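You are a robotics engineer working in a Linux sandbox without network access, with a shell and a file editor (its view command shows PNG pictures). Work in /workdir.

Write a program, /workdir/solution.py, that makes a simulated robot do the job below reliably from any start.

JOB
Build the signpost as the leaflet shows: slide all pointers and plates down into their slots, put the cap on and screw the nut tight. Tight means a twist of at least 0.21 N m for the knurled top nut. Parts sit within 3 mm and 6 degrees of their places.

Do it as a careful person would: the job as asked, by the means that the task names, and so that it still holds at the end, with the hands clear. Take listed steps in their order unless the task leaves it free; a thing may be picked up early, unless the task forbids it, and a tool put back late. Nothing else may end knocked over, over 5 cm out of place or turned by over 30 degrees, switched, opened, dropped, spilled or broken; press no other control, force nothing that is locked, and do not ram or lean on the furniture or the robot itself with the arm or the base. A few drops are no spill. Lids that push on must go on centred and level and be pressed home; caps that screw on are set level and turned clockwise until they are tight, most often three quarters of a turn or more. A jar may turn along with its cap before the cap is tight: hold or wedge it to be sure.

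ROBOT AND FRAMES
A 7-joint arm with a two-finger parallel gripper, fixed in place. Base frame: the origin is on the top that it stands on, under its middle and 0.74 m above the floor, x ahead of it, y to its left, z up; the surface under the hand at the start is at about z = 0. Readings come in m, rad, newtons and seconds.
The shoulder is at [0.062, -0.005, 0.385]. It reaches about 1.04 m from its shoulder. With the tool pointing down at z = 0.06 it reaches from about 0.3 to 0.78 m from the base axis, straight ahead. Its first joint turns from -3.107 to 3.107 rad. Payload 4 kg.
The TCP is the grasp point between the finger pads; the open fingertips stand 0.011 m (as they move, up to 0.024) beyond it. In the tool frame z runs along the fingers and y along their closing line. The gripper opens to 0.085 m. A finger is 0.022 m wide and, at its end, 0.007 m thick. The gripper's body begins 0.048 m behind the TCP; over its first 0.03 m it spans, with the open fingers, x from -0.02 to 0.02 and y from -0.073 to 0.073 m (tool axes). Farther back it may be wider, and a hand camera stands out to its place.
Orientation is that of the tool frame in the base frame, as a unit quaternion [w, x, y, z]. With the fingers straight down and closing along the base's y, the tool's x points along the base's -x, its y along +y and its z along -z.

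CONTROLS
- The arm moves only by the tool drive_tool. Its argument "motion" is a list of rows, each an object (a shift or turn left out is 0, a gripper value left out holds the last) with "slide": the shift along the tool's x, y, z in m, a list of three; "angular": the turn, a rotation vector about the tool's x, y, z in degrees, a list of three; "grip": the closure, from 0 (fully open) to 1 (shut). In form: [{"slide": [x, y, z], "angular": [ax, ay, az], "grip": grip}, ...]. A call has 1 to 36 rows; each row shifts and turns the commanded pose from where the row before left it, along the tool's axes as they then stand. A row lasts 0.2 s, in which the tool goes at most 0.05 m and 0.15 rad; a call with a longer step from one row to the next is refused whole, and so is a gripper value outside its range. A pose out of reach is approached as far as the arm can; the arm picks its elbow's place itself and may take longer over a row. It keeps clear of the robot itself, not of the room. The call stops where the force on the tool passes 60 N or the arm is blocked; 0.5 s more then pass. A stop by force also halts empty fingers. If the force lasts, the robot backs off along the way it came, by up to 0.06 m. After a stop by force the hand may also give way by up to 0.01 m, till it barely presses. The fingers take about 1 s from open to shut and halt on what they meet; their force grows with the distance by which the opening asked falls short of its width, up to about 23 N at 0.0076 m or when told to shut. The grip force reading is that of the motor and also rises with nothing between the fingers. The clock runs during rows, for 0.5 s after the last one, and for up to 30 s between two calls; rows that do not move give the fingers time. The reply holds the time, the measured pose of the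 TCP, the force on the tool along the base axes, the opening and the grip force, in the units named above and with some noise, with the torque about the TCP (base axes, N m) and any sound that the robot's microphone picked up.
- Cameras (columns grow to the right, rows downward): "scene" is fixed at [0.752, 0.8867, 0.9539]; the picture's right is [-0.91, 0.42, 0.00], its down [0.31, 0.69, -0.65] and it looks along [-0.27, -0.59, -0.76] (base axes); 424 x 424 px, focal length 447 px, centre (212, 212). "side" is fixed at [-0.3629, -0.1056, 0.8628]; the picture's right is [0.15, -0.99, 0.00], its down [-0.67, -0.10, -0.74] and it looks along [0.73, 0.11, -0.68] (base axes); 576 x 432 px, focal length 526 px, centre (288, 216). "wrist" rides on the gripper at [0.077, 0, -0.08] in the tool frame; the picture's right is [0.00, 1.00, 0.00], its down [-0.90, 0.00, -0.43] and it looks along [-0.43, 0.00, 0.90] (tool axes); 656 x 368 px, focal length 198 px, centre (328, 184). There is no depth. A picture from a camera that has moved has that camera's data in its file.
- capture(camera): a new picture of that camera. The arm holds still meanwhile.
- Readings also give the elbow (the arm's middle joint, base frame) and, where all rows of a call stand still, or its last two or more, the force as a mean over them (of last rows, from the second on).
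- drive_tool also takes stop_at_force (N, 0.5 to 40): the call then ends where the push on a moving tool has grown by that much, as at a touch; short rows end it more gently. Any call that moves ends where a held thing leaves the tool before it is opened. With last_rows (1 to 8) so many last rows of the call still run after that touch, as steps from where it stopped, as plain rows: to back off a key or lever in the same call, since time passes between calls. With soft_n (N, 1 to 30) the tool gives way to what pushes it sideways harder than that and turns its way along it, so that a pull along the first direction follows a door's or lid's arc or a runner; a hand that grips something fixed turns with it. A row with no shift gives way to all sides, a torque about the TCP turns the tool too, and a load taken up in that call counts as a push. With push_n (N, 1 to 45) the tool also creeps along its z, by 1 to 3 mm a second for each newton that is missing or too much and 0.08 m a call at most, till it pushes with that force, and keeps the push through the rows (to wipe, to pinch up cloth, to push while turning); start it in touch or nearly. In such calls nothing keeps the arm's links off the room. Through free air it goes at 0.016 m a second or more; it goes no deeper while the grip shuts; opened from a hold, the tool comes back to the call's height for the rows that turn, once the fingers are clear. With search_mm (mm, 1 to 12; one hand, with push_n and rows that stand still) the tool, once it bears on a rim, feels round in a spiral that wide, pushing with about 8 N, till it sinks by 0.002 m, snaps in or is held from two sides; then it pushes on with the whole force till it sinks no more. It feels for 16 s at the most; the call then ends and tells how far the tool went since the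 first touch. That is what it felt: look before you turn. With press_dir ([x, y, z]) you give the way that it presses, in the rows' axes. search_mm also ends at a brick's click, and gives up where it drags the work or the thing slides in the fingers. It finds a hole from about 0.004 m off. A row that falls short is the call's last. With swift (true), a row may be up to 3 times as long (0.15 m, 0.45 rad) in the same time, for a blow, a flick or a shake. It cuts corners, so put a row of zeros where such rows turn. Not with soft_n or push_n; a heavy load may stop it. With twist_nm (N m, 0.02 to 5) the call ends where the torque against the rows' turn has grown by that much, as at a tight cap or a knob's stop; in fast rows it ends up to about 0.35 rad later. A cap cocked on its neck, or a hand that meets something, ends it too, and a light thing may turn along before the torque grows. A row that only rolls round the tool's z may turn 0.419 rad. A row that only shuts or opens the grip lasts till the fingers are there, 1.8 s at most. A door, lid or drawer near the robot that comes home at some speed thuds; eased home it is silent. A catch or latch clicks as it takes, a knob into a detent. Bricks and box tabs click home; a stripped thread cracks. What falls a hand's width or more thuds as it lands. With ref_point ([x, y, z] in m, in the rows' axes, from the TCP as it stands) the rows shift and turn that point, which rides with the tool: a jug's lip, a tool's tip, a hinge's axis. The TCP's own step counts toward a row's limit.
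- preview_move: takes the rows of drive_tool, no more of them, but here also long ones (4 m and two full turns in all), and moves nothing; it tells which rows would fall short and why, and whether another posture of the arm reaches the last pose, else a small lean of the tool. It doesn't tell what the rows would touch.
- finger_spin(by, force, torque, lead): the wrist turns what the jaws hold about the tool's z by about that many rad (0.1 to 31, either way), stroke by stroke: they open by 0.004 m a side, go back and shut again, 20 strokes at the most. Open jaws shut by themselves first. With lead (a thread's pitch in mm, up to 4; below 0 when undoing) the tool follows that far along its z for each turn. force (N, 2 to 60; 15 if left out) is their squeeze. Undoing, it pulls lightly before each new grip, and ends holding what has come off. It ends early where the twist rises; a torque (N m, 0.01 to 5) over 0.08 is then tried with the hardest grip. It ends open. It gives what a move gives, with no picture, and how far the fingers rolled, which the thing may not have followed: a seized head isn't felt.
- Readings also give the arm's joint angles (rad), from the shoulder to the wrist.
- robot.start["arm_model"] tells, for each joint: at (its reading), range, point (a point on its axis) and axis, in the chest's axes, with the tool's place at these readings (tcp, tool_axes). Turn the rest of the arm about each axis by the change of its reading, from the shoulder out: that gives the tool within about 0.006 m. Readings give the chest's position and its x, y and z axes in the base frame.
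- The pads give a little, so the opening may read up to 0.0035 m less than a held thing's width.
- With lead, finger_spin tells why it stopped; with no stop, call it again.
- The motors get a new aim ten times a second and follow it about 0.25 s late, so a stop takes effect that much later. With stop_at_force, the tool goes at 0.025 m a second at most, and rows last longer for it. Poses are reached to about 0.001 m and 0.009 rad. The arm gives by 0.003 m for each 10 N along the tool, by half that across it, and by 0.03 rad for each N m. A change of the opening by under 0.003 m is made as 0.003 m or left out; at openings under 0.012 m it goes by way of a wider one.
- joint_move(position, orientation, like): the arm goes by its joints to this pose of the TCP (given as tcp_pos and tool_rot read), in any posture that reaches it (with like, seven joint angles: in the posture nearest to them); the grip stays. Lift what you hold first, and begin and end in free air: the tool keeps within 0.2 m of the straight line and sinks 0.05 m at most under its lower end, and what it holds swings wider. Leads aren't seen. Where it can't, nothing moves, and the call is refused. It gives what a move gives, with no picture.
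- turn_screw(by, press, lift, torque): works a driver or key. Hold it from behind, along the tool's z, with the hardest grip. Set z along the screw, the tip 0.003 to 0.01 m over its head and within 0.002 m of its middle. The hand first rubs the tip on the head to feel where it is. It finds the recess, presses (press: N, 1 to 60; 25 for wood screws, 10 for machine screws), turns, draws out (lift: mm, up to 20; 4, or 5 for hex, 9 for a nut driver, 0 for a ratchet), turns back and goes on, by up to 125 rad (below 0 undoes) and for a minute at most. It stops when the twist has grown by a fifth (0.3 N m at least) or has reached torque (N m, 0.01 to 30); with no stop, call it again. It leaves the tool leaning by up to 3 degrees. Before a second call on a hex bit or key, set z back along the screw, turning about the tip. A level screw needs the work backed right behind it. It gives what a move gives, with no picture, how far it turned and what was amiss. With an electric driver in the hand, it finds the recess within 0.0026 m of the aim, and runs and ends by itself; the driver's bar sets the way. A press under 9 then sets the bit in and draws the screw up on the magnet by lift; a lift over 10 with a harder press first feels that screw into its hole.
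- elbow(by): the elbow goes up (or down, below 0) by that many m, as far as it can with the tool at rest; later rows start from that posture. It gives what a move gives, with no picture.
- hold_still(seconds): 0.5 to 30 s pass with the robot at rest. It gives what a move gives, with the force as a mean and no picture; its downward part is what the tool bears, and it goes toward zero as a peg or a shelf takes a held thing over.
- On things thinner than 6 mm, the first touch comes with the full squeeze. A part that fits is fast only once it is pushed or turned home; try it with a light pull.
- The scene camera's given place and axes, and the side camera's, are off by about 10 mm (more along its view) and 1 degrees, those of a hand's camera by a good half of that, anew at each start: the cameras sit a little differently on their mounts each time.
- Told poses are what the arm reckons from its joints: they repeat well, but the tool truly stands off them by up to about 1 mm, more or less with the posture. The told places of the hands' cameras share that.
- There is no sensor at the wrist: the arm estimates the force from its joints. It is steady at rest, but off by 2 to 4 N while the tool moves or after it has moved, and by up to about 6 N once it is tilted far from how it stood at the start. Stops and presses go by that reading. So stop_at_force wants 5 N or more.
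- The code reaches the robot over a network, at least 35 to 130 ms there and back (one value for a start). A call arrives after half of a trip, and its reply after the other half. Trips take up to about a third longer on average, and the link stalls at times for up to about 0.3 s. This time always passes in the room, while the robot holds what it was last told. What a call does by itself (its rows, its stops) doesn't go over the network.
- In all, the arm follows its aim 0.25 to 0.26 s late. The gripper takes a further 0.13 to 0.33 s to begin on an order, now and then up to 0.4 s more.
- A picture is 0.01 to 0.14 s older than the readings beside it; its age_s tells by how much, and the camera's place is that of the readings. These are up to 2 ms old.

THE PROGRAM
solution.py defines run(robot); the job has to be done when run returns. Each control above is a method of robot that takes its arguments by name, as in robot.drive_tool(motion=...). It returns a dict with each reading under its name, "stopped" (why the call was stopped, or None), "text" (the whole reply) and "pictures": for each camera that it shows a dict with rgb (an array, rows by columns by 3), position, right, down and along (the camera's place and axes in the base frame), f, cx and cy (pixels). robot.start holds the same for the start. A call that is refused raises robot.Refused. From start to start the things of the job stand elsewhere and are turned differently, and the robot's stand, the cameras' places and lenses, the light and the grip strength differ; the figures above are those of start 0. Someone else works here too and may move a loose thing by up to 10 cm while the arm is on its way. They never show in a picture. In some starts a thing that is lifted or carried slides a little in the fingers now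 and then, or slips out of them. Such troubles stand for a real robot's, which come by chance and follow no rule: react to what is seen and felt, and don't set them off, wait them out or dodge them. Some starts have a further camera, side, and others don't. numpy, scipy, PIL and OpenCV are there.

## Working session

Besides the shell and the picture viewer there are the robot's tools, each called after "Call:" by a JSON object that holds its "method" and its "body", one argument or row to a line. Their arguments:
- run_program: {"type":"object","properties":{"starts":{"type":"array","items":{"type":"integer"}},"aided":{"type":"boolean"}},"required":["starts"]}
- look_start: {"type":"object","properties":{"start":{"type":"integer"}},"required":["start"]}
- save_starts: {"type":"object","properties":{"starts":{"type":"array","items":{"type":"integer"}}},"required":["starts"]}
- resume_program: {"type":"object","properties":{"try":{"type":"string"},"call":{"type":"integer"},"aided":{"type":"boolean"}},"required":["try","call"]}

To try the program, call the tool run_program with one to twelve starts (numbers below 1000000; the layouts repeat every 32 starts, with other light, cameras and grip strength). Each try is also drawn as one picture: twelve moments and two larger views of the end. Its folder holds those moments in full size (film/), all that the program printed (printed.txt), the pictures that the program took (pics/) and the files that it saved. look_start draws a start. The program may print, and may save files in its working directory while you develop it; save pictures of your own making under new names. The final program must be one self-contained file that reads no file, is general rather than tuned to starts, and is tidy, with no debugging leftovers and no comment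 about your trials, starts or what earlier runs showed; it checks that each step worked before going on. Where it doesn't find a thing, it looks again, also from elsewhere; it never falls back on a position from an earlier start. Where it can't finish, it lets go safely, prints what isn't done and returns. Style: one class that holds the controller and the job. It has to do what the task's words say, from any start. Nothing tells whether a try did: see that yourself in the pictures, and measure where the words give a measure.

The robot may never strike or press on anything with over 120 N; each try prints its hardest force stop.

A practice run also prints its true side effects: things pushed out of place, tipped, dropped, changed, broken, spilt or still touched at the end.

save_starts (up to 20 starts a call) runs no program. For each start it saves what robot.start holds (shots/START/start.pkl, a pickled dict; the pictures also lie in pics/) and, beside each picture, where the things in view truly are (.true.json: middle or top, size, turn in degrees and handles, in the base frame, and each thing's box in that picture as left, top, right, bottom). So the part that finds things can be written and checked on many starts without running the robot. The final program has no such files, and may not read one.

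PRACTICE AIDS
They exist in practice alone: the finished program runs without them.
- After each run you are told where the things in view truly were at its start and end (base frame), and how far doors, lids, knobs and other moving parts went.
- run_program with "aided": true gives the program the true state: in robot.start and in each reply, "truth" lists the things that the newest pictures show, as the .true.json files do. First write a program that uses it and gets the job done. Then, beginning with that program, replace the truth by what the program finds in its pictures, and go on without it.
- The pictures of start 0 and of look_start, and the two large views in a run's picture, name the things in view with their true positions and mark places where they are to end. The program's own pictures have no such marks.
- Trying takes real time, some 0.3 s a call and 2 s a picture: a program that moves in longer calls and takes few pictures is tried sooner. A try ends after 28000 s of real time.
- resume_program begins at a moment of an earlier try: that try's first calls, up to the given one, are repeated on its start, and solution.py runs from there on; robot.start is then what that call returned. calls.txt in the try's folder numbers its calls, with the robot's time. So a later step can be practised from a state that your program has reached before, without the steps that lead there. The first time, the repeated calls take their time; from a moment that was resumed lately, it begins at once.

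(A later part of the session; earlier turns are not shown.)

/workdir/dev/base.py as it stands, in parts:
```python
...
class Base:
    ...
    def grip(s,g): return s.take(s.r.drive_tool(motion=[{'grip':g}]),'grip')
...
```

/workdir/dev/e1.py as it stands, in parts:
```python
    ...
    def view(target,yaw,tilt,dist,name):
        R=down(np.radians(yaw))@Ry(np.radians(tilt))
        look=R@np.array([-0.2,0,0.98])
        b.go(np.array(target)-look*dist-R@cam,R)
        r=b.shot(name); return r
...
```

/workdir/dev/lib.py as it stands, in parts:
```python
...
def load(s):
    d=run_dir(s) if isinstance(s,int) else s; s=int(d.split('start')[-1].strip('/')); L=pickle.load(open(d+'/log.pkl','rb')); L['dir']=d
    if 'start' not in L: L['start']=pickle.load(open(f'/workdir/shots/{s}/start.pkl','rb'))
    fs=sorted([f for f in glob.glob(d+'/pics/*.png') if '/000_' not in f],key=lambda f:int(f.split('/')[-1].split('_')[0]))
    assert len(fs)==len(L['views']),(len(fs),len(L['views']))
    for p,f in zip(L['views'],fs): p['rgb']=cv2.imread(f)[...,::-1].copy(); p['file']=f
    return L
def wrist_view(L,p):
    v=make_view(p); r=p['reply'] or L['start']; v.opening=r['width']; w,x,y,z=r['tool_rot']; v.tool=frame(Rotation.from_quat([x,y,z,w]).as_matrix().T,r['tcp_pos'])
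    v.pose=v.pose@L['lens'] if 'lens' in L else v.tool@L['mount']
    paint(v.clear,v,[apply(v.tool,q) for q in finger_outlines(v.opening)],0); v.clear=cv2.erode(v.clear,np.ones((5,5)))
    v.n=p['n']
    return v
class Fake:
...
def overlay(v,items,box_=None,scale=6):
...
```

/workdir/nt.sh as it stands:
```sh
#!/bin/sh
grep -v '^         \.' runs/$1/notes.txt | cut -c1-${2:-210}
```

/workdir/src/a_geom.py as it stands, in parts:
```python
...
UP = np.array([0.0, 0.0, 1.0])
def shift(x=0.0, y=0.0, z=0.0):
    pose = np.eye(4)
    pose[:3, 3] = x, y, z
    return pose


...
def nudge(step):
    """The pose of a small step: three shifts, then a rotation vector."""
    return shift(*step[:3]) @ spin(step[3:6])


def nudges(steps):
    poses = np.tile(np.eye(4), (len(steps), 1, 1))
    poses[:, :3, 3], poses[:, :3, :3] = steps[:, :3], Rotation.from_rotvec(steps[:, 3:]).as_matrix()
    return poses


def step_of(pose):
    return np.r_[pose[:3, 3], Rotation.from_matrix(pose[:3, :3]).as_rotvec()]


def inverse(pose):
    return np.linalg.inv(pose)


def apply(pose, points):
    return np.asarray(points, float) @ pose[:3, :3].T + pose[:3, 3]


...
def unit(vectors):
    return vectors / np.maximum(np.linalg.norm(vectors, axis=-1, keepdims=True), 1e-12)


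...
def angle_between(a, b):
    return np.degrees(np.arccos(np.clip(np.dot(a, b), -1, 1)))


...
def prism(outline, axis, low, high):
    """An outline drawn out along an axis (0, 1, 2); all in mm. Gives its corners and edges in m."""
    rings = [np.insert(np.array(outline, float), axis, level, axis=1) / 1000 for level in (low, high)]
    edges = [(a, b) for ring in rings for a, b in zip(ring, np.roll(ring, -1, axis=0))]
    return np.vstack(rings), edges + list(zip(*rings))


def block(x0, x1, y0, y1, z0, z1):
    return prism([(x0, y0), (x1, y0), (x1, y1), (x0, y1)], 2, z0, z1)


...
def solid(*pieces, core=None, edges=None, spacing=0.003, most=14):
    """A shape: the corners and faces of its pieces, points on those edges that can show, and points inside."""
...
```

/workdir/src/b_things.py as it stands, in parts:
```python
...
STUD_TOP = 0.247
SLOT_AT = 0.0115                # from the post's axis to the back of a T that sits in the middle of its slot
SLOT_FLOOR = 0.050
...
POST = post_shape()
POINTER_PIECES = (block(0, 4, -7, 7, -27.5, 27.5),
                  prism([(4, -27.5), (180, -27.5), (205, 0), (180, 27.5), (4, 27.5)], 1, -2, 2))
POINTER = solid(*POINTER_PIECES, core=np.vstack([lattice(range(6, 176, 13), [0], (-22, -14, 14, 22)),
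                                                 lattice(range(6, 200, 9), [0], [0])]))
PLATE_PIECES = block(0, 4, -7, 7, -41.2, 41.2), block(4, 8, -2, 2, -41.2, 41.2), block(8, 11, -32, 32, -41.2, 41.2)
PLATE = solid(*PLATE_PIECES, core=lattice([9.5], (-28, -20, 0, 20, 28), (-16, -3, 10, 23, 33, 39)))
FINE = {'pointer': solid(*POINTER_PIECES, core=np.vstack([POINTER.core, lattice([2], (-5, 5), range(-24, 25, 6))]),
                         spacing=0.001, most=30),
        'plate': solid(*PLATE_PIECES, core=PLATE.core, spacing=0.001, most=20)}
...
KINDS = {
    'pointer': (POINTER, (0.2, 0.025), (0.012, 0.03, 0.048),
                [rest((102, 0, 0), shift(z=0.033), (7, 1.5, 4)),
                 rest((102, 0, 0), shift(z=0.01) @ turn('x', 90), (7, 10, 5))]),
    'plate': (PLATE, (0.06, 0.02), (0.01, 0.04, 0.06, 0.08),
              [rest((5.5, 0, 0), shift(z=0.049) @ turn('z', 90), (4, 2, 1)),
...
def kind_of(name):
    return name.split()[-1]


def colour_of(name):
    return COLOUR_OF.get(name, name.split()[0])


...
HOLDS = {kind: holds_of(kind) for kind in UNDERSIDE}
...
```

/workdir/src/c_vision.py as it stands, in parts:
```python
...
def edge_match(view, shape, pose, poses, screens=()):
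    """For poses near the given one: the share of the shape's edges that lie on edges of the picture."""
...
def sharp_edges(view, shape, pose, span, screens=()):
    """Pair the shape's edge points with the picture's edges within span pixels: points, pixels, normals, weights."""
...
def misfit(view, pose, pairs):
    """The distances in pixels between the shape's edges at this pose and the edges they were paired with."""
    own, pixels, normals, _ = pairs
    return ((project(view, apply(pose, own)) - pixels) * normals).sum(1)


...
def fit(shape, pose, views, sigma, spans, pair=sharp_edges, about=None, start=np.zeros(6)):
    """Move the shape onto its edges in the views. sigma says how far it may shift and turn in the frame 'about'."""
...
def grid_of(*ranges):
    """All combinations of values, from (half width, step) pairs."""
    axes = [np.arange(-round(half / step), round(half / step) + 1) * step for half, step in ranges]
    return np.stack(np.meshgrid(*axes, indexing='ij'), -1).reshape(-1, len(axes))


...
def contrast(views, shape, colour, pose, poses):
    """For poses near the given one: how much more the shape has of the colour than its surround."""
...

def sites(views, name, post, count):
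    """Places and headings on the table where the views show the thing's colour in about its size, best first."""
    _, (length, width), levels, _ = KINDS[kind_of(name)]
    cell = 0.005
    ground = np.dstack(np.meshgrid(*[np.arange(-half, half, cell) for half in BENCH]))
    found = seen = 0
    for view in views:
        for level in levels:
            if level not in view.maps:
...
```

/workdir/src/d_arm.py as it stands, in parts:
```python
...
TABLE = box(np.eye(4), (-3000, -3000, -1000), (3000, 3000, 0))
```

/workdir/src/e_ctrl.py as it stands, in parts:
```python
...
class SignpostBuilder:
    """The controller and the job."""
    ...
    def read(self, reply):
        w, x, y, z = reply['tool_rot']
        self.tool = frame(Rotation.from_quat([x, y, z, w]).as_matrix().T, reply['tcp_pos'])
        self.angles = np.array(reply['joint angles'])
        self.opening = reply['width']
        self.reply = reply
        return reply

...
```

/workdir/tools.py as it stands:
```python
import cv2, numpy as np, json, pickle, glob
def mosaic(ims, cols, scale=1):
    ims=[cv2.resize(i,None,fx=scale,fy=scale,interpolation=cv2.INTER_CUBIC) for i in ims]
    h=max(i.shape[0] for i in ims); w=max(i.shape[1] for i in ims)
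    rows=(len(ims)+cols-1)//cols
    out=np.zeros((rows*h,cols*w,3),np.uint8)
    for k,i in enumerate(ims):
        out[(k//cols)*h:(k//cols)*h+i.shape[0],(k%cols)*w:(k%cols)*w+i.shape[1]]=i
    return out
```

View /workdir/runs/021_start0/film.png

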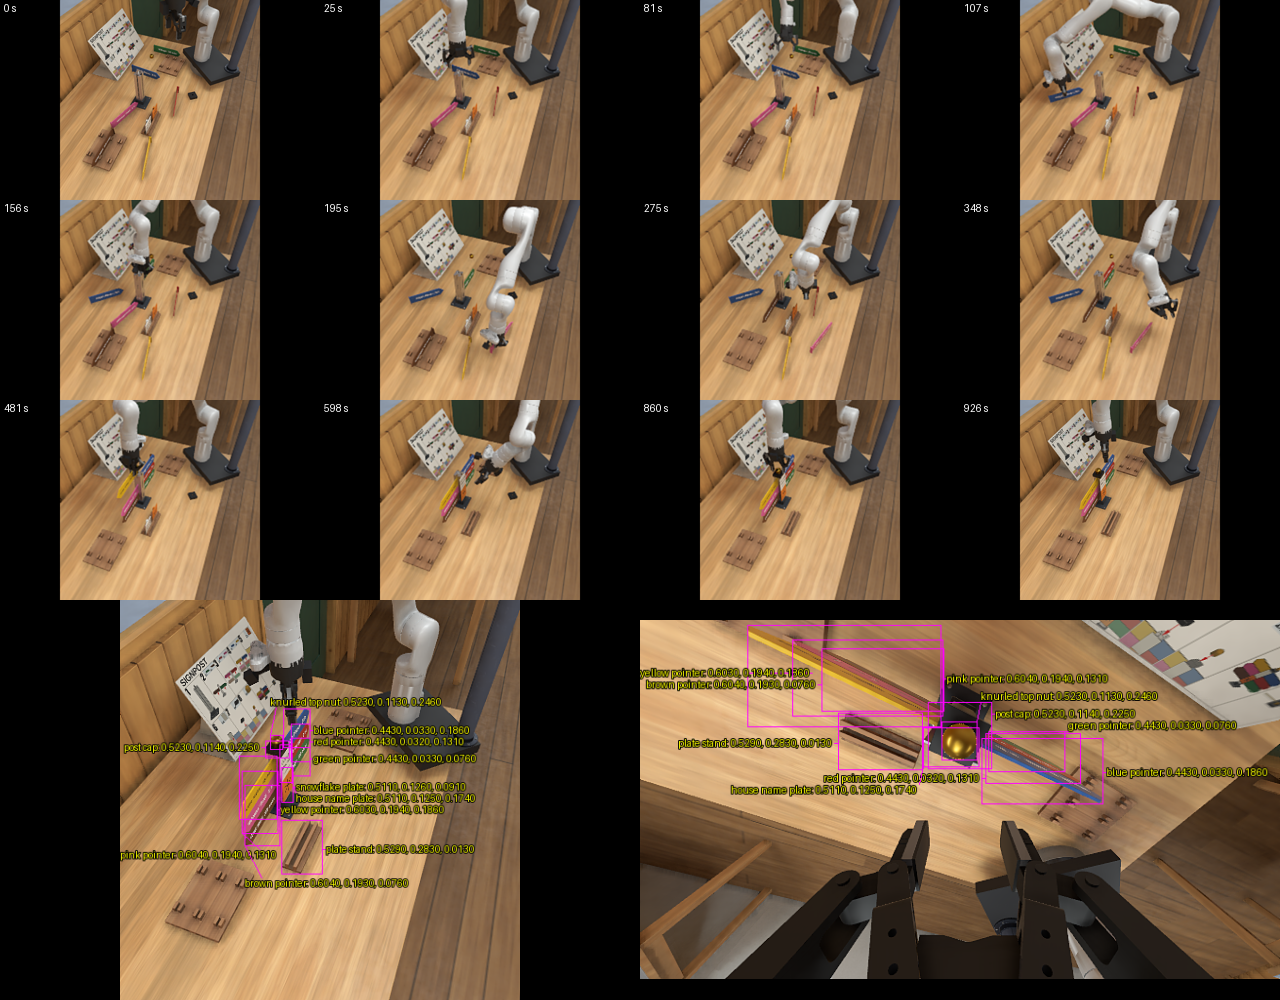

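```bash
cd /workdir && for s in 0 7 8; do ./nt.sh 021_start$s 130 | grep -E 'gauge|steps|SETB|STOPP|height' | sed 's/STOPPED stopped in//; s/: the force on the.*//; s/^\[[^]]*\]//' | awk '/gauge/{g=$0;next} /steps/{print g" | st "$3;next} /height/{if($5!="-0.002"&&$5!="-0.001"&&$5!="0.0"&&$6!="0.0")print;next}{printf "%s",""}' ; done; ./nt.sh 021_start4 150| tail -n +4 | grep -v -E 'let go|survey' | cut -c12-140 | tail -42
```

```text
 64  gauge (x42 z19 l-0) w 0.004 [-1.1  0.2  2.   0.1  0.6  0.1] d[-1  0 -2] yaw0 tilt0/0 | st 8
 130  gauge (x42 z25 l-10) w 0.004 [-1.5  0.2  2.1  0.1  0.4  0.1] d[ 1  1 -2] yaw-0 tilt0/0 | st 8
 165  gauge (x42 z19 l30) w 0.004 [-0.8  0.1  1.2 -0.   0.5  0. ] d[ 1  1 -1] yaw0 tilt0/0 | st 8
 202  gauge (x42 z19 l10) w 0.004 [-0.9  0.1  0.8  0.  -0.6  0.1] d[0 1 0] yaw0 tilt1/0 | st 8
 237  gauge (x42 z19 l10) w 0.004 [-1.5  0.2  2.   0.   0.3  0.1] d[-1  0 -2] yaw-0 tilt0/0 | st 8
 272  gauge (x42 z19 l-0) w 0.004 [-1.3  0.1  1.3  0.1  0.2  0. ] d[ 1  1 -2] yaw0 tilt0/0 | st 6
 304  gauge (x15 z26 l50) w 0.064 [ 1.   0.1 -1.7  0.  -0.2 -0. ] d[0 1 1] yaw0 tilt0/0 | st 11
 341  gauge (x15 z26 l30) w 0.064 [-0.1  0.1  0.2  0.  -0.4  0. ] d[0 1 1] yaw-0 tilt1/0 | st 9
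 359 height house name plate -0.001 d[0 1 0] yaw0 tilt0/0
 377  gauge (x0 z27 l0) w 0.0451 [-0.5  0.1 -0.3 -0.   0.4  0.1] d[0 0 0] yaw0 tilt1/1 | st 16
 432  gauge (x0 z26 l-0) w 0.03 [-0.7  0.1  0.4 -0.  -0.5 -0. ] d[-1  1  0] yaw-0 tilt0/0 | st 8
 468 height knurled top nut -0.002 d[0 1 0] yaw0 tilt0/0
 43  gauge (x42 z19 l-0) w 0.004 [-1.1  0.1  3.2  0.  -0.   0. ] d[-1 -2 -3] yaw0 tilt1/0 | st 8
 78  gauge (x42 z25 l-0) w 0.004 [-1.5  0.1  2.1  0.   0.3  0. ] d[-1  1 -2] yaw-0 tilt0/0 | st 7
 110  gauge (x42 z25 l10) w 0.004 [-0.4  0.1  2.   0.  -0.3  0. ] d[-1 -1 -1] yaw0 tilt1/0 | st 8
 144  gauge (x42 z19 l-0) w 0.004 [-0.5  0.   1.9 -0.1 -0.2  0. ] d[-1  1 -2] yaw-0 tilt0/0 | st 9
 179  gauge (x42 z19 l10) w 0.004 [-0.9  0.1  0.8 -0.1 -0.9  0. ] d[-1 -1  1] yaw0 tilt0/0 | st 8
 213  gauge (x42 z19 l-10) w 0.004 [-0.6  0.   2.2  0.  -0.1  0. ] d[ 0  1 -2] yaw-0 tilt0/1 | st 15
 290  gauge (x15 z26 l10) w 0.064 [-0.7  0.1  2.2  0.1 -0.5  0.1] d[-1 -1 -2] yaw-0 tilt0/1 | st 8
 350  gauge (x15 z26 l10) w 0.064 [ 0.1  0.1  1.2 -0.  -0.2  0. ] d[-1  0 -1] yaw-0 tilt0/0 | st 8
 385  gauge (x0 z25 l-0) w 0.0452 [-1.3  0.2  0.9 -0.1  1.9  0.1] d[-1  1 -1] yaw-0 tilt0/1 | st 14
 450  gauge (x0 z26 l-0) w 0.03 [-0.8  0.   0.3 -0.  -0.8  0. ] d[-2  0 -1] yaw-0 tilt1/0 | st 8
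 489 height knurled top nut 0.001 d[-1  0  0] yaw0 tilt0/0
 71  gauge (x42 z19 l-0) w 0.0039 [-0.5  0.1  1.7  0.1  0.3  0. ] d[ 0 -1 -2] yaw0 tilt1/0 | st 8
 128  gauge (x42 z19 l10) w 0.0039 [-1.5  0.   0.8  0.   0.3  0. ] d[ 1 -1 -2] yaw-0 tilt0/0 | st 7
 163  gauge (x42 z19 l10) w 0.0039 [-1.2  0.1  1.1  0.  -0.2  0. ] d[-1 -1 -1] yaw0 tilt0/0 | st 8
 197  gauge (x42 z19 l-0) w 0.0039 [-1.2 -0.   1.7  0.1  0.3 -0. ] d[ 1  0 -3] yaw0 tilt0/0 | st 8
 234  gauge (x42 z19 l10) w 0.0039 [-0.9  0.1  1.1  0.  -0.1  0. ] d[ 0 -1 -2] yaw-0 tilt0/0 | st 7
 268  gauge (x42 z19 l10) w 0.0039 [-1.2 -0.1  1.9  0.  -0.3 -0. ] d[ 0  0 -2] yaw0 tilt0/0 | st 7
 300  gauge (x15 z26 l20) w 0.0641 [-0.1  0.1  0.9 -0.1 -0.1 -0.1] d[ 0  0 -1] yaw0 tilt0/0 | st 7
 316 height snowflake plate 0.001 d[ 1 -1  0] yaw-0 tilt0/0
 332  gauge (x15 z26 l10) w 0.0641 [ 0.   0.1  0.2 -0.1 -0.   0. ] d[0 0 0] yaw-0 tilt0/0 | st 8
 374  gauge (x0 z25 l-0) w 0.0451 [-0.1  0.1 -0.7  0.1  0.4 -0.1] d[ 0 -1  0] yaw0 tilt0/1 | st 12
 425  gauge (x0 z26 l-0) w 0.03 [-0.5  0.1  0.1 -0.  -0.3 -0. ] d[-1 -1 -1] yaw-0 tilt0/0 | st 8
 463 height knurled top nut 0.001 d[ 0 -1  0] yaw-0 tilt0/0
 374  gauge (x75 z0 l-0* edge) w 0.0547 [ 0.3  0.2  0.5 -0.  -0.2  0.1] d[0 0 0] yaw0 tilt99/99
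 379  gauge (x75 z0 l-0* edge) w 0.0547 [ 0.6  0.1  0.6 -0.  -0.3  0.2] d[0 0 1] yaw43 tilt90/90
 384  parked
 402 locate blue pointer d[0 0 0] yaw0 tilt89/90
 410  gauge (x75 z0 l-0* edge) w 0.0547 [ 0.2  0.1  0.  -0.  -0.3  0. ] d[0 0 0] yaw-0 tilt89/90
 414  gauge (x75 z0 l-0* edge) w 0.0547 [ 0.2  0.1  0.2 -0.  -0.3 -0. ] d[0 0 0] yaw-34 tilt90/90
 call 417 drive_tool STOPPED stopped in row 8: the force on the tool changed by as much as was asked; the commanded pose now lies
 419  parked
 434 locate blue pointer d[ 0  0 -1] yaw1 tilt89/90
 443  gauge (x95 z0 l-0* edge) w 0.0552 [ 0.3  0.1  0.8 -0.  -0.   0.3] d[0 0 0] yaw0 tilt90/90
 448  gauge (x95 z0 l-0* edge) w 0.0552 [ 0.2  0.1  0.9  0.  -0.2  0.3] d[1 0 0] yaw-46 tilt90/90
 call 451 drive_tool STOPPED stopped in row 8: the force on the tool changed by as much as was asked; the commanded pose now lies
 453  parked
 453 SETBACK no good hold on the blue pointer @ work build fetch
 470 locate blue pointer d[ 0  0 -1] yaw1 tilt90/90
 479  gauge (x95 z0 l-0* edge) w 0.0547 [ 0.1  0.1 -0.  -0.   0.1  0. ] d[0 0 0] yaw1 tilt90/90
 483  gauge (x95 z0 l-0* edge) w 0.0547 [ 0.1  0.1  0.2 -0.   0.   0. ] d[0 0 0] yaw42 tilt90/90
 call 486 drive_tool STOPPED stopped in row 8: the force on the tool changed by as much as was asked; the commanded pose now lies
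 488  parked
 502 locate blue pointer d[ 0  0 -1] yaw-0 tilt90/90
 511  gauge (x95 z0 l-0* edge) w 0.0547 [ 0.2  0.   0.1  0.  -0.  -0. ] d[-1  0  0] yaw-0 tilt90/90
 515  gauge (x95 z0 l-0* edge) w 0.0547 [ 0.2  0.   0.5 -0.  -0.  -0. ] d[ 0  0 -1] yaw-33 tilt90/90
 call 518 drive_tool STOPPED stopped in row 8: the force on the tool changed by as much as was asked; the commanded pose now lies
 520  parked
 536 locate blue pointer d[ 1  0 -1] yaw1 tilt90/90
 545  gauge (x95 z0 l-0* edge) w 0.0547 [ 0.3  0.1  0.  -0.   0.2  0. ] d[0 0 0] yaw1 tilt90/90
 549  gauge (x95 z0 l-0* edge) w 0.0547 [ 0.1  0.1  0.4 -0.   0.3 -0. ] d[0 0 0] yaw-30 tilt90/90
 call 552 drive_tool STOPPED stopped in row 8: the force on the tool changed by as much as was asked; the commanded pose now lies
 554  parked
 569 locate blue pointer d[1 0 0] yaw0 tilt91/90
 578  gauge (x95 z0 l-0* edge) w 0.0547 [ 0.6  0.1 -0.  -0.  -0.2 -0.1] d[ 0 -1  0] yaw0 tilt91/90
 582  gauge (x95 z0 l-0* edge) w 0.0547 [ 0.5  0.1  0.4 -0.  -0.2 -0.1] d[ 0 -1  0] yaw22 tilt90/90
 call 585 drive_tool STOPPED stopped in row 8: the force on the tool changed by as much as was asked; the commanded pose now lies
 587  parked
 587 SETBACK no good hold on the blue pointer @ work build fetch
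 604 locate blue pointer d[0 0 0] yaw-0 tilt89/90
 613  gauge (x95 z0 l-0* edge) w 0.0547 [-0.1  0.1 -0.1 -0.  -0.1  0. ] d[0 0 1] yaw-0 tilt90/90
 617  gauge (x95 z0 l-0* edge) w 0.0547 [-0.2  0.2  0.3 -0.  -0.1  0. ] d[0 0 0] yaw54 tilt90/90
 call 620 drive_tool STOPPED stopped in row 8: the force on the tool changed by as much as was asked; the commanded pose now lies
 622  parked
 643 SETBACK the blue pointer was not found @ work build fetch locate
 end 4
```

```bash
cd /workdir && cat >> dev/lib.py <<'E'
def state(L,n):
    b=SignpostBuilder(Fake(L['start'])); k=min(k for k in L['snaps'] if k>n) if max(L['snaps'])>n else max(L['snaps']); b.__dict__.update(L['snaps'][k]); b.room[0]=TABLE; return b
def pic(L,n):
    return wrist_view(L,[p for p in L['views'] if p['n']==n][0])
E
python - <<'E'
exec(open('/workdir/dev/lib.py').read())
ims=[]
for r,n in (('021_start1',42),('021_start1',44),('021_start2',101),('021_start2',105)):
    L=load('runs/'+r); b=state(L,n); v=pic(L,n)
    ims.append(overlay(v,[(FINE['pointer'],v.tool@b.in_hand)],(270,0,390,368),3))
cv2.imwrite('/tmp/a.png',mosaic(ims,4))
E
grep -A14 '122   steps' runs/021_start2/notes.txt;  grep -A8 '56   steps' runs/021_start1/notes.txt
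```

```text
[ 248| 332] 122   steps 13 sight [0.1 0.2] [0.2 0.3] [0.3 0.1]
         . 108 [-0.   0.2 10.6 -0.2  0.   0.2] lag[-0.1  0.2 -0.1] F[-3.2 -0.2 -2.2]
         . 110 [ 0.5 -0.2  4.1  0.1 -0.3  0.2] lag[ 0.1 -0.1 -0.3] F[-1.7 -0.6 -2.7]
         . 112 [ 0.1  0.6  2.1  0.1 -0.1 -0.3] lag[-0.2  0.1 -0.3] F[-0.8  0.7 -2.5]
         . 113 [ 0.7  0.1  0.6  0.1 -0.1  0.3] lag[0.3 0.1 0.2] F[ 0.8  1.8 -1.9]
         . 114 [ 0.5 -0.  -1.2 -0.  -0.1 -0.2] lag[ 0.3 -0.2 -0.1] F[-0.7 -0.1 -1.9]
         . 115 [ 0.3  0.8 -2.2  0.1  0.1 -0.2] lag[0.4 0.3 0.6] F[ 0.9 -1.1 -1. ]
         . 116 [-0.6  0.9 -2.3  0.   0.2  0.1] lag[-0.3  0.9  1.5] F[ 2.2 -0.1  0.5]
         . 117 [-0.5  0.4 -2.3  0.   0.4  0.1] lag[-0.4  0.5  1.5] F[0.6 0.3 1.3]
         . 118 [ 0.9  0.4 -2.4  0.  -0.1  0.1] lag[0.4 0.7 1.8] F[-0.9 -1.7  1.5]
         . 119 [ 0.6  0.3 -2.4 -0.3 -0.3  0.1] lag[0.3 0.9 1.8] F[ 2.7 -1.7  2.1]
         . 120 [ 0.1  0.4 -2.7 -0.   0.1 -0.2] lag[0.2 0.8 1.3] F[ 0.4 -0.3  1.4]
         . 121 [ 0.2  0.7 -3.   0.  -0.1  0.1] lag[0.1 1.2 1.5] F[-0.2 -0.4  2.1]
         . 122 [ 2.7  0.3 -5.3  0.  -0.6 -0. ] lag[ 2.2  0.6 -0.3] F[ 5.1 -0.5  2.1]
[ 248| 333] call 123 drive_tool STOPPED stopped in row 3: the force on the tool changed by as much as was asked; the commanded pose now lies on the row's line, as far along as the tool got
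[ 126| 200] 56   steps 8 sight [-0.1  0.1] [0.2 0. ] [0.1 0.1]
         . 47 [-0.1 -0.2  9.9 -0.1  0.1  0. ] lag[ 0.3 -0.  -0.5] F[-0.1  0.5 -1.1]
         . 49 [-0.1 -0.2  4.4 -0.   0.1  0. ] lag[ 0.2 -0.2 -0. ] F[-1.1 -0.1 -1. ]
         . 51 [-0.1  0.3  2.6  0.3 -0.1  0.1] lag[-0.1 -0.1  0.1] F[-1.3  0.1 -2.1]
         . 52 [-0.1  0.1  0.5  0.3 -0.1  0.1] lag[-0.2 -0.3 -0.3] F[-1.4  0.3 -1.1]
         . 53 [-0.3 -0.4 -1.1 -0.5 -0.   0. ] lag[-0.5 -0.3  0.1] F[-1.2  0.2 -1.1]
         . 54 [ 0.2  0.9 -2.7  0.4 -0.   0.1] lag[-0.2  0.3  0.1] F[-1.3 -0.6 -1.6]
         . 55 [ 0.4 -0.1 -5.  -0.1 -0.3  0. ] lag[-0.2  0.1 -0.4] F[-0.5 -0.6 -1.5]
         . 56 [ 1.  -0.2 -6.4 -0.  -0.3  0. ] lag[ 0.5 -0.1  0.4] F[-0.4 -0.7 -1.2]
```

View /tmp/a.png

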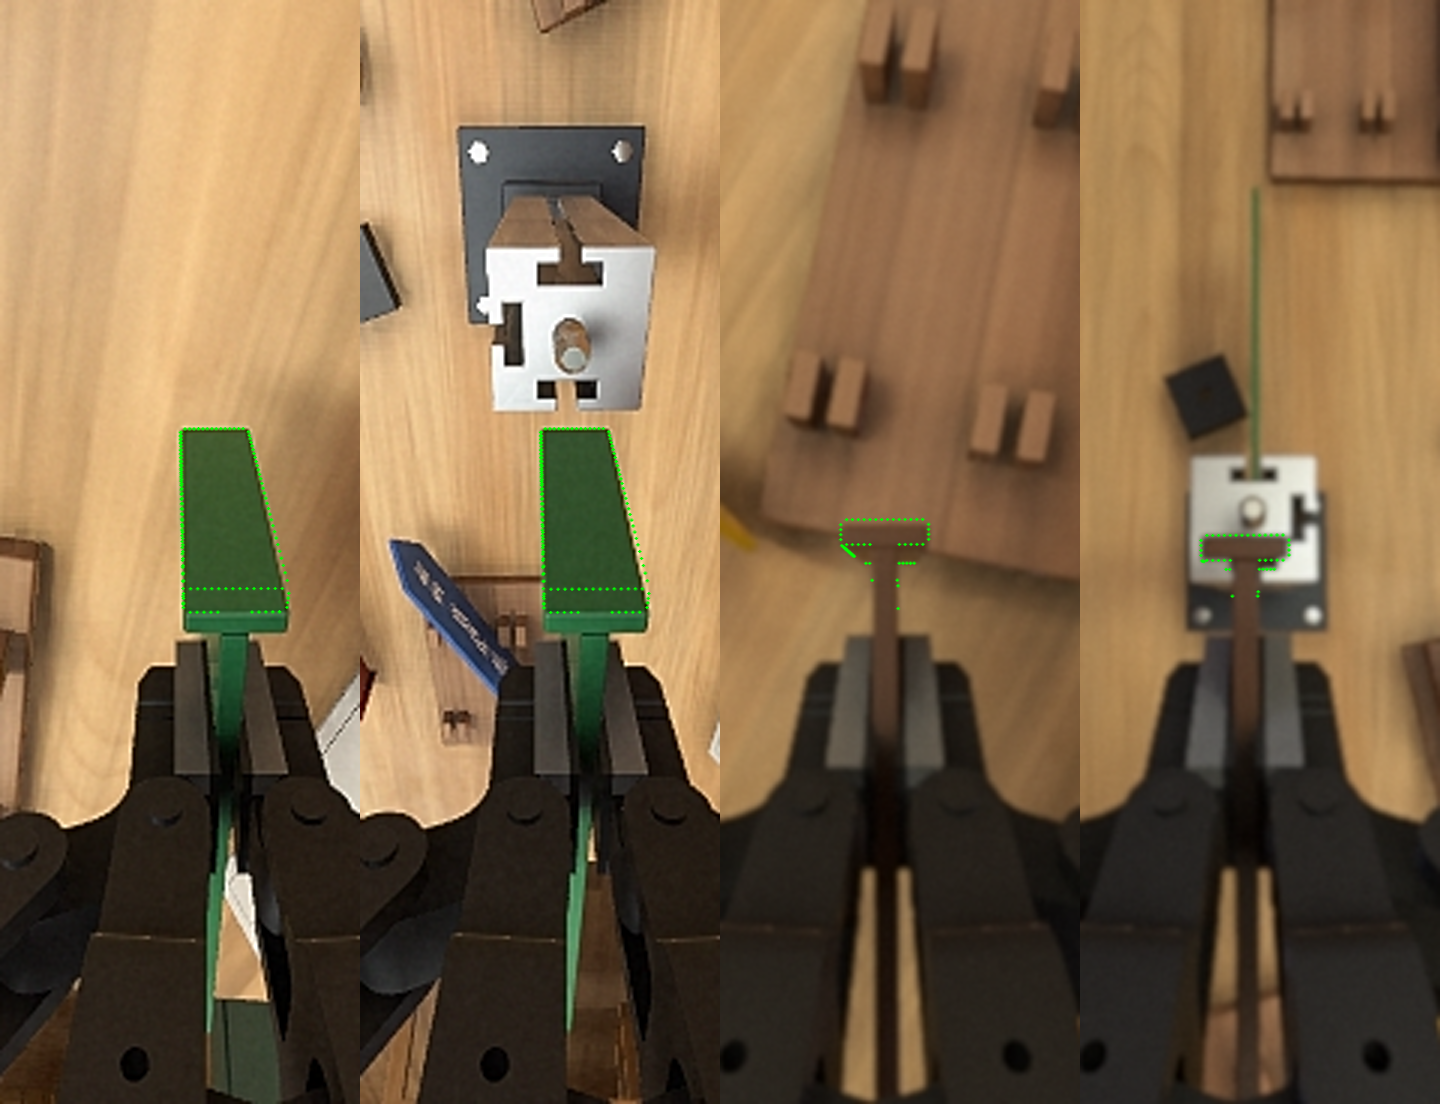

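```bash
cd /workdir && ./nt.sh 021_start4 150| grep -n -E 'blue|in the way' | head -8;  ./nt.sh 021_start4 150| grep -B14 -m1 ' 374 '| cut -c12-; python - <<'E'
exec(open('/workdir/dev/lib.py').read())
L=load('runs/021_start4'); ims=[]; last=None
for p in L['views']:
    t=[t for t in p['truth'] or [] if t['name']=='blue pointer']
    if t and (t[0]['centre'],t[0]['tilt'])!=last and p['n']<460: last=(t[0]['centre'],t[0]['tilt']); print(p['n'],t[0]['centre'],t[0]['yaw'],t[0]['tilt'],t[0]['foot_top_z'])
    if p['n'] in (374,379) or 380<p['n']<400: ims.append(p['rgb'][...,::-1]); print('  pic',p['n'])
cv2.imwrite('/tmp/a.png',mosaic(ims[:4],2))
E
sed -n 378,392p runs/021_start4/calls.txt | tr '\n' ';'
```

```text
4:[  87| 148] 29 in the way of green pointer : pink pointer
39:[ 555| 639] 276 locate blue pointer d[ 1  0 -1] yaw-0 tilt0/0
45:[ 604| 692] 308 height blue pointer 0.034 d[  0   3 -25] yaw0 tilt0/23
46:[ 604| 692] 308 SETBACK the blue pointer is not in its place: 0.034 @ work build
47:[ 638| 729] 326 locate blue pointer d[-1  0 -1] yaw1 tilt89/90
52:[ 722| 821] 365 locate blue pointer d[ 0  0 -1] yaw0 tilt99/99
57:[ 797| 895] 402 locate blue pointer d[0 0 0] yaw0 tilt89/90
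63:[ 861| 965] 434 locate blue pointer d[ 0  0 -1] yaw1 tilt89/90
 276 locate blue pointer d[ 1  0 -1] yaw-0 tilt0/0
 286  gauge (x90 z19 l-10) w 0.0039 [-1.2  0.1 -0.8  0.1 -6.2  0.1] d[1 3 2] yaw-0 tilt6/0
 289  gauge (x90 z19 l-10) w 0.0039 [-1.2  0.2 -1.4  0.1 -6.2  0.1] d[0 3 2] yaw-0 tilt0/6
 303   steps 10 sight [ 0.2 -0. ] [ 0.  -0.4] [ 0.2 -0.1]
 call 304 drive_tool STOPPED stopped in row 9: the force on the tool changed by as much as was asked; the commanded pose now lies on the ro
 306  let go
 308 height blue pointer 0.034 d[  0   3 -25] yaw0 tilt0/23
 308 SETBACK the blue pointer is not in its place: 0.034 @ work build
 326 locate blue pointer d[-1  0 -1] yaw1 tilt89/90
 334  gauge (x95 z0 l-0* edge) w 0.0547 [-0.1  0.1  2.1 -0.   0.1  0.1] d[0 0 0] yaw0 tilt89/90
 339  gauge (x95 z0 l-0* edge) w 0.0547 [-0.1  0.1  2.2 -0.   0.1  0. ] d[0 0 0] yaw-34 tilt90/90
 344  let go
 344  parked
 365 locate blue pointer d[ 0  0 -1] yaw0 tilt99/99
 374  gauge (x75 z0 l-0* edge) w 0.0547 [ 0.3  0.2  0.5 -0.  -0.2  0.1] d[0 0 0] yaw0 tilt99/99
1 [0.267, 0.755, 0.04] 84.0 0 [0.012, 0.067]
286 [0.267, 0.755, 0.085] 84.0 0 [0.057, 0.112]
289 [0.26, 0.511, 0.283] 90.0 6 [0.244, 0.321]
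291 [0.26, 0.511, 0.282] 90.0 6 [0.244, 0.321]
293 [0.26, 0.511, 0.262] 90.0 6 [0.224, 0.301]
295 [0.26, 0.51, 0.257] 90.0 6 [0.218, 0.295]
308 [0.26, 0.511, 0.213] 90.0 23 [0.148, 0.279]
317 [0.355, 0.35, 0.008] 111.0 90 [0.0, 0.015]
334 [0.355, 0.35, 0.053] 111.0 90 [0.045, 0.06]
339 [0.41, 0.55, 0.147] -24.0 90 [0.044, 0.25]
348 [0.41, 0.551, 0.103] -60.0 90 [0.0, 0.205]
358 [0.332, 0.632, 0.023] 140.0 99 [0.0, 0.045]
374 [0.332, 0.632, 0.068] 140.0 99 [0.046, 0.09]
  pic 374
379 [0.41, 0.55, 0.147] 93.0 90 [0.045, 0.25]
  pic 379
387 [0.41, 0.55, 0.103] 29.0 90 [0.0, 0.205]
  pic 387
  pic 390
  pic 392
  pic 394
396 [0.387, 0.655, 0.005] 108.0 90 [-0.005, 0.014]
  pic 396
  pic 398
410 [0.386, 0.654, 0.049] 108.0 90 [0.039, 0.059]
414 [0.46, 0.55, 0.147] -64.0 90 [0.044, 0.249]
421 [0.46, 0.55, 0.103] -60.0 90 [0.0, 0.205]
427 [0.521, 0.453, 0.005] -58.0 90 [-0.005, 0.014]
443 [0.521, 0.453, 0.049] -58.0 90 [0.04, 0.059]
448 [0.51, -0.1, 0.147] -4.0 90 [0.045, 0.25]
459 [0.51, -0.1, 0.103] 30.0 90 [0.0, 0.205]
378 750.2 s joint_move;379 750.3 s capture;380 751.4 s drive_tool;381 752.9 s drive_tool;382 755.1 s drive_tool;383 756.7 s drive_tool;384 758.6 s drive_tool;385 763.2 s joint_move;386 765.0 s joint_move;387 765.1 s capture;388 770.1 s joint_move;389 771.5 s joint_move;390 771.7 s capture;391 775.4 s joint_move;392 775.5 s capture;
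```

View /tmp/a.png

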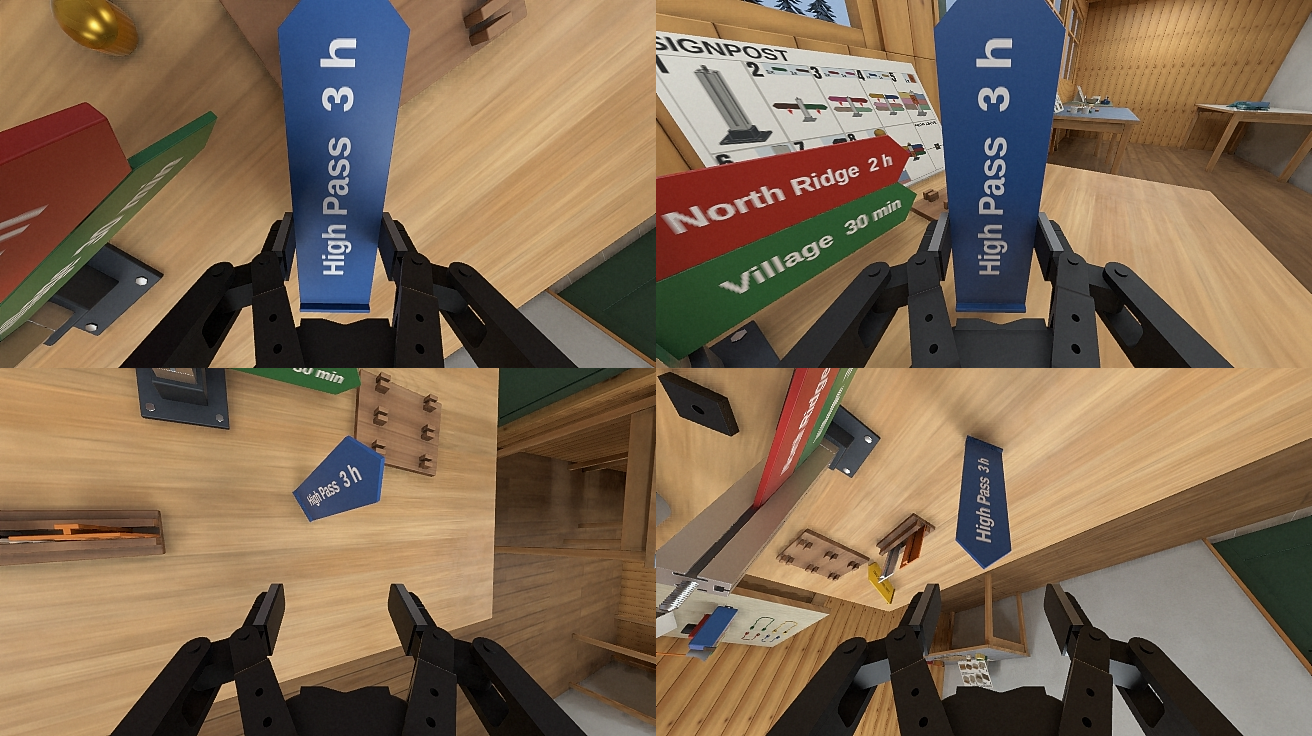

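```bash
cd /workdir && export OMP_NUM_THREADS=1 OPENBLAS_NUM_THREADS=1 && cat > dev/gset.py <<'E'
exec(open('/workdir/dev/lib.py').read())
import re,os
def gather(pattern):
    out=[]
    for d in sorted(glob.glob('/workdir/runs/'+pattern)):
        if not os.path.exists(d+'/log.pkl'): continue
        L=load(d)
        for l in open(d+'/notes.txt'):
            m=re.match(r'\[.*?\] (\d+)  gauge',l)
            if not m: continue
            n=int(m.group(1)); b=state(L,n); p=[p for p in L['views'] if p['n']==n]
            if not p or b.held is None: continue
            t=[t for t in p[0]['truth'] or [] if t['name']==b.held]
            if not t: continue
            L['mount']=b.mount; v=wrist_view(L,p[0]); v.rgb=v.rgb.astype(np.uint8)
            out.append(dict(run=d.split('/')[-1],n=n,view=v,name=b.held,grip=HOLDS[kind_of(b.held)].grip[b.hold],in_hand=b.in_hand,truth=t[0],mount=b.mount))
    return out
if __name__=='__main__':
    S=gather(sys.argv[1]); print(len(S)); pickle.dump(S,open(sys.argv[2],'wb'))
E
python dev/gset.py '021_*' /tmp/g021.pkl; python - <<'E'
exec(open('/workdir/dev/lib.py').read())
S=[s for s in pickle.load(open('/tmp/g021.pkl','rb')) if 'pointer' in s['name'] and abs(s['grip'][1,1])>.9 and s['truth']['tilt']==0 and (s['grip']@s['mount'])[0,3]<-12e-3]
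print(len(S))
def model(w,h,t): return solid(block(0,t,-w/2,w/2,-h/2,h/2),prism([(t,-27.5),(180,-27.5),(205,0),(180,27.5),(t,27.5)],1,-2,2),spacing=.001,most=30)
for gamma,w,h,t in ((1,14,55,4),(2.2,14,55,4),(1,13.7,55,4),(1,13.7,55,3.7),(1,13.7,54,3.7)):
    M=model(w,h,t); E=[];R=[]
    for s in S:
        v=SimpleNamespace(**vars(s['view'])); v.rgb=(255*(v.rgb.astype(np.float32)/255)**gamma).astype(np.float32)
        P=fit(M,v.tool@s['in_hand'],[v],np.array([.01,.001,.01,.01,.1,.01]),(2,1.5,1.2,1.2),about=v.tool@shift(z=.006))
        d=(apply(P,[.1025,0,0])-s['truth']['centre'])@P[:3,:3]*1000; pitch=-np.degrees(np.arcsin(P[2,0]))
        E.append([d[0],d[2]+102.5*np.radians(pitch),pitch]); pr=sharp_edges(v,M,P,1.5); R.append(np.abs(misfit(v,P,pr))[pr[3]>.5].mean())
    print(gamma,w,h,t,np.median(E,0).round(2),np.std(E,0).round(2),np.mean(R).round(3))
E
```

```text
114
37
1 14 55 4 [ 0.95 -2.18  0.3 ] [0.57 1.23 0.34] 0.156
2.2 14 55 4 [ 0.81 -1.94  0.28] [0.5  0.93 0.29] 0.155
1 13.7 55 4 [ 0.4  -0.31  0.01] [0.55 1.24 0.31] 0.157
1 13.7 55 3.7 [ 0.43 -0.09  0.05] [0.55 1.17 0.28] 0.139
1 13.7 54 3.7 [0.38 0.18 0.32] [0.55 1.25 0.3 ] 0.151
```

```bash
cd /workdir && export OMP_NUM_THREADS=1 OPENBLAS_NUM_THREADS=1 && python - <<'E'
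p='src/b_things.py'; s=open(p).read()
s=s.replace("""POINTER_PIECES = (block(0, 4, -7, 7, -27.5, 27.5),
                  prism([(4, -27.5), (180, -27.5), (205, 0), (180, 27.5), (4, 27.5)], 1, -2, 2))""","""POINTER_PIECES = (block(0, 3.7, -6.85, 6.85, -27.5, 27.5),
                  prism([(3.7, -27.5), (180, -27.5), (205, 0), (180, 27.5), (3.7, 27.5)], 1, -2, 2))""")
s=s.replace("PLATE_PIECES = block(0, 4, -7, 7, -41.2, 41.2), block(4, 8, -2, 2, -41.2, 41.2), block(8, 11, -32, 32, -41.2, 41.2)","""PLATE_PIECES = (block(0, 3.7, -6.85, 6.85, -41.2, 41.2), block(3.7, 8, -2, 2, -41.2, 41.2),
                block(8, 11, -32, 32, -41.2, 41.2))""")
s=s.replace("SLOT_AT = 0.0115 ","SLOT_AT = 0.0116 ")
open(p,'w').write(s)
p='src/c_vision.py'; s=open(p).read()
s=s.replace('''def sites(views''','''def between_fingers(view, name, guess):
    """The pose of a held part near the guess. Between the pads it can only slide and pivot in their plane."""
    shape, colour = FINE.get(kind_of(name), KINDS[kind_of(name)][0]), colour_of(name)
    pads = view.tool @ shift(z=0.008)
    own = inverse(pads) @ guess
    sight = unit((inverse(pads) @ guess)[:3, 3] - (inverse(pads) @ view.pose)[:3, 3])
    across, deep, pivot = grid_of((0.0064, 0.0004), (0.003, 0.003), (0.21 * (kind_of(name) != 'nut'), 0.01)).T
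    steps = np.c_[np.outer(across, [sight[2], 0, -sight[0]]) + np.outer(deep, sight * [1, 0, 1]), np.outer(pivot, [0, 1, 0])]
    sigma = np.array([0.002, 0.0005, 0.002, 0.005, 0.06, 0.005])

    def merit(pose, poses):
        change = np.array([step_of(inverse(pads) @ p @ inverse(own)) for p in poses]) if len(poses) == 1 else steps
        return (edge_match(view, shape, pose, poses) + WC * contrast([view], shape, colour, pose, poses)
                - WP * np.sqrt(1 + ((change / sigma) ** 2).sum(1)))
    merits, starts = merit(guess, pads @ nudges(steps) @ own), [np.zeros(6)]
    for _ in range(5):
        starts.append(steps[merits.argmax()])
        merits[(np.abs(steps - starts[-1]) < [0.0015, 1, 0.004, 1, 0.025, 1]).all(1)] = -np.inf
    fits = [fit(shape, guess, [view], sigma, (2, 1.5, 1.2, 1.2), about=pads, start=start) for start in starts]
    return max(fits, key=lambda pose: merit(pose, pose[None])[0])


WC,WP=0.5,0.02
def sites(views''')
open(p,'w').write(s)
E
cat > dev/gev.py <<'E'
exec(open('/workdir/dev/lib.py').read())
S=sum((pickle.load(open(f,'rb')) for f in sys.argv[1].split(',')),[])
exec(sys.argv[2])
rng=np.random.default_rng(1); t0=time.time(); allE={}
for s in S:
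    k=kind_of(s['name'])
    if k=='pointer' and abs(s['grip'][1,1])<.9: continue
    v=SimpleNamespace(**vars(s['view'])); v.rgb=v.rgb.astype(np.float32); t=s['truth']
    mid={'pointer':.1025,'plate':.0055}.get(k,0); midz={'cap':.008,'nut':.0125}.get(k,0)
    cam=(s['grip']@s['mount'])[0,3]*1000
    outs=[]
    for trial in range(3):
        st=[rng.normal()*.0015,0,rng.normal()*.002,0,rng.normal()*.06*(k!='nut'),0] if trial else [0]*6
        G=v.tool@shift(z=.008)@nudge(st)@shift(z=-.008)@inverse(s['grip'])
        P=between_fingers(v,s['name'],G)
        d=(apply(P,[mid,0,midz])-t['centre'])@P[:3,:3]*1000; tilt=angle_between(P[:3,2],UP)
        pitch=-np.degrees(np.arcsin(P[2,0])); e=tilt-min(t['tilt'],180-t['tilt'])
        outs.append((d[0],d[2],e))
    outs=np.array(outs); bad=(np.abs(outs)>[2,4,1.4]).any(1)
    allE.setdefault(k+('' if k!='pointer' else ' back' if cam<-10 else ' other'),[]).append(outs)
    if bad.any(): print(s['run'],s['n'],s['name'][:6],'cam %.0f'%cam,'tilt',t['tilt'],*outs.round(1))
for k,E in allE.items(): E=np.vstack(E); print(k,len(E),np.median(E,0).round(2),np.percentile(np.abs(E),90,axis=0).round(2),(np.abs(E)>[2,4,1.4]).any(1).sum())
print(time.time()-t0)
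E
python dev/gev.py /tmp/g021.pkl pass
```

```text
021_start0 95 pink p cam -44 tilt 0 [-0.4  0.8  0.5] [-0.4 -0.2  2.3] [-0.3  0.3  0.3]
021_start0 98 pink p cam -44 tilt 0 [0.7 1.8 0.6] [0.  4.2 1.1] [0.7 1.8 1.2]
021_start0 165 red po cam 19 tilt 0 [-0.6 -0.3  0.1] [-0.5  1.4  0.4] [0.8 4.6 2.4]
021_start0 237 blue p cam -18 tilt 0 [0.5 0.7 0.2] [0.4 0.9 0.1] [0.5 4.2 1.1]
021_start0 269 yellow cam -34 tilt 0 [0.9 0.1 0.1] [0.5 1.  2.7] [ 1.  -0.5  0.3]
021_start0 272 yellow cam -34 tilt 0 [0.3 0.3 0.1] [-1.6 -1.4  0.1] [0.2 0.5 3.1]
021_start0 304 snowfl cam 31 tilt 0 [ 0.6 -0.1  0.1] [-2.8 -0.3  4.6] [0.9 1.5 0.2]
021_start0 373 post c cam -2 tilt 0 [-0.4  0.3  1. ] [-0.4  2.8  8.5] [-0.4 -3.6  3.7]
021_start1 44 green  cam -48 tilt 4 [ 0.7  1.6 -1.1] [ 0.1  3.3 -1.6] [ 0.8  1.4 -1. ]
021_start2 65 green  cam -32 tilt 3 [ 1.1  0.9 -2.2] [ 1.8 -1.9 -0.7] [ 0.7 -5.3  2.1]
021_start2 101 brown  cam 16 tilt 2 [ 0.3 -1.2  0.3] [ 0.3 -1.1  0.3] [-2.8  9.2  5.8]
021_start2 105 brown  cam 16 tilt 5 [ 0.9  1.3 -2. ] [ 3.5  6.6 -2.5] [-0.4 -1.2  0.9]
021_start2 149 brown  cam -5 tilt 175 [ 0.5  0.2 -0.5] [ 0.   6.7 -0.9] [ 0.6 -1.9 -0.3]
021_start2 153 brown  cam -5 tilt 180 [-0.4 -0.5  1.4] [-0.6  1.6  1.3] [-0.7  2.3  1.2]
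021_start4 43 pink p cam 223 tilt 0 [-0.7  0.2  0.3] [-1.4  1.5  3. ] [-0.7  2.3  0.9]
021_start4 46 pink p cam 223 tilt 0 [0.3 0.5 0.1] [0.4 2.  0.6] [-0.5  2.2  3.7]
021_start4 253 pink p cam -24 tilt 1 [ 0.1 -1.6 -0.5] [ 0.4  0.9 -0.3] [0.4 4.7 0.7]
021_start4 286 blue p cam -8 tilt 0 [3.  1.2 6.2] [3.  3.9 6.2] [ 3.  -0.8  6.2]
021_start4 289 blue p cam -8 tilt 6 [ 3.   1.3 -5.9] [ 2.9  0.6 -5.7] [-0.4  0.8 -0.2]
021_start7 40 green  cam -37 tilt 0 [ 1.7 -0.   0.5] [1.4 5.7 5.2] [ 1.9 -0.8  0.4]
021_start7 144 pink p cam -37 tilt 0 [ 0.6 -0.9  0.2] [ 1.2 -3.2  0.3] [1.2 2.9 1.9]
021_start7 327 house  cam 52 tilt 1 [ 1.6  2.4 -0.8] [ 0.9  0.4 -0.6] [ 2.   3.5 -0.8]
021_start7 382 post c cam 4 tilt 0 [-1.2 -0.5  1.3] [-1.2 -0.6  2.4] [-1.   2.4  3.7]
021_start7 385 post c cam 4 tilt 1 [-0.7 -1.6  0.8] [-0.4 -4.4  6. ] [-0.7 -1.8  0.9]
021_start7 423 knurle cam -92 tilt 0 [ 0.4 -1.7  0.3] [-2.3  0.1  0.2] [-2.2  0.1  0.4]
021_start7 446 knurle cam 79 tilt 0 [-1.9 -0.9  0.5] [-2.1 -1.1  0.6] [-1.5 -0.6  0.6]
021_start7 450 knurle cam 79 tilt 0 [-1.8 -0.9  0.4] [-0.   0.9  0.3] [-2.7 -2.3  1.3]
021_start8 44 red po cam 51 tilt 3 [-0.3 -0.2 -0.1] [-2.9 -0.6 -0.6] [ 0.6 -1.1  0.2]
021_start8 48 red po cam 51 tilt 0 [-0.5 -0.3  0.4] [1.6 1.1 2.2] [-0.1 -1.1  3.7]
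021_start8 103 knurle cam -73 tilt 0 [0.6 0.1 0.7] [ 1.3 -0.9  1.6] [ 0.9 -0.5  2.3]
021_start8 106 knurle cam -73 tilt 0 [ 0.7 -0.9  0.6] [-0.  -0.4  1.6] [ 0.6 -0.8  0.7]
021_start8 159 red po cam -19 tilt 0 [ 0.6 -0.9  0. ] [ 0.7 -1.5  0.1] [ 0.1 -3.   2.3]
021_start8 194 pink p cam -32 tilt 0 [-0.7 -0.7  0.3] [-0.7 -0.7  0.3] [-1.   0.5  2.6]
021_start8 197 pink p cam -32 tilt 0 [-0.  -0.6  0.2] [-0.   3.9  4.3] [-1.6  6.1  3.8]
021_start8 268 yellow cam -19 tilt 0 [ 0.  -0.8  0.3] [-1.3 -9.9  4.6] [ 0.2 -1.7  0.2]
021_start8 421 knurle cam -74 tilt 0 [ 1.9 -0.5  0.4] [ 2.1 -0.7  0.1] [0.2 0.8 0.9]
pointer other 54 [-0.08 -0.3   0.22] [2.9  2.55 5.1 ] 16
pointer back 138 [0.32 0.25 0.29] [1.06 2.87 1.19] 16
plate 48 [ 0.59 -0.1   0.22] [1.36 2.45 0.81] 2
cap 18 [-0.34 -0.38  1.01] [1.1  3.02 4.38] 5
nut 30 [ 0.08 -0.58  0.4 ] [2.15 1.86 1.34] 8
33.744362592697144
```

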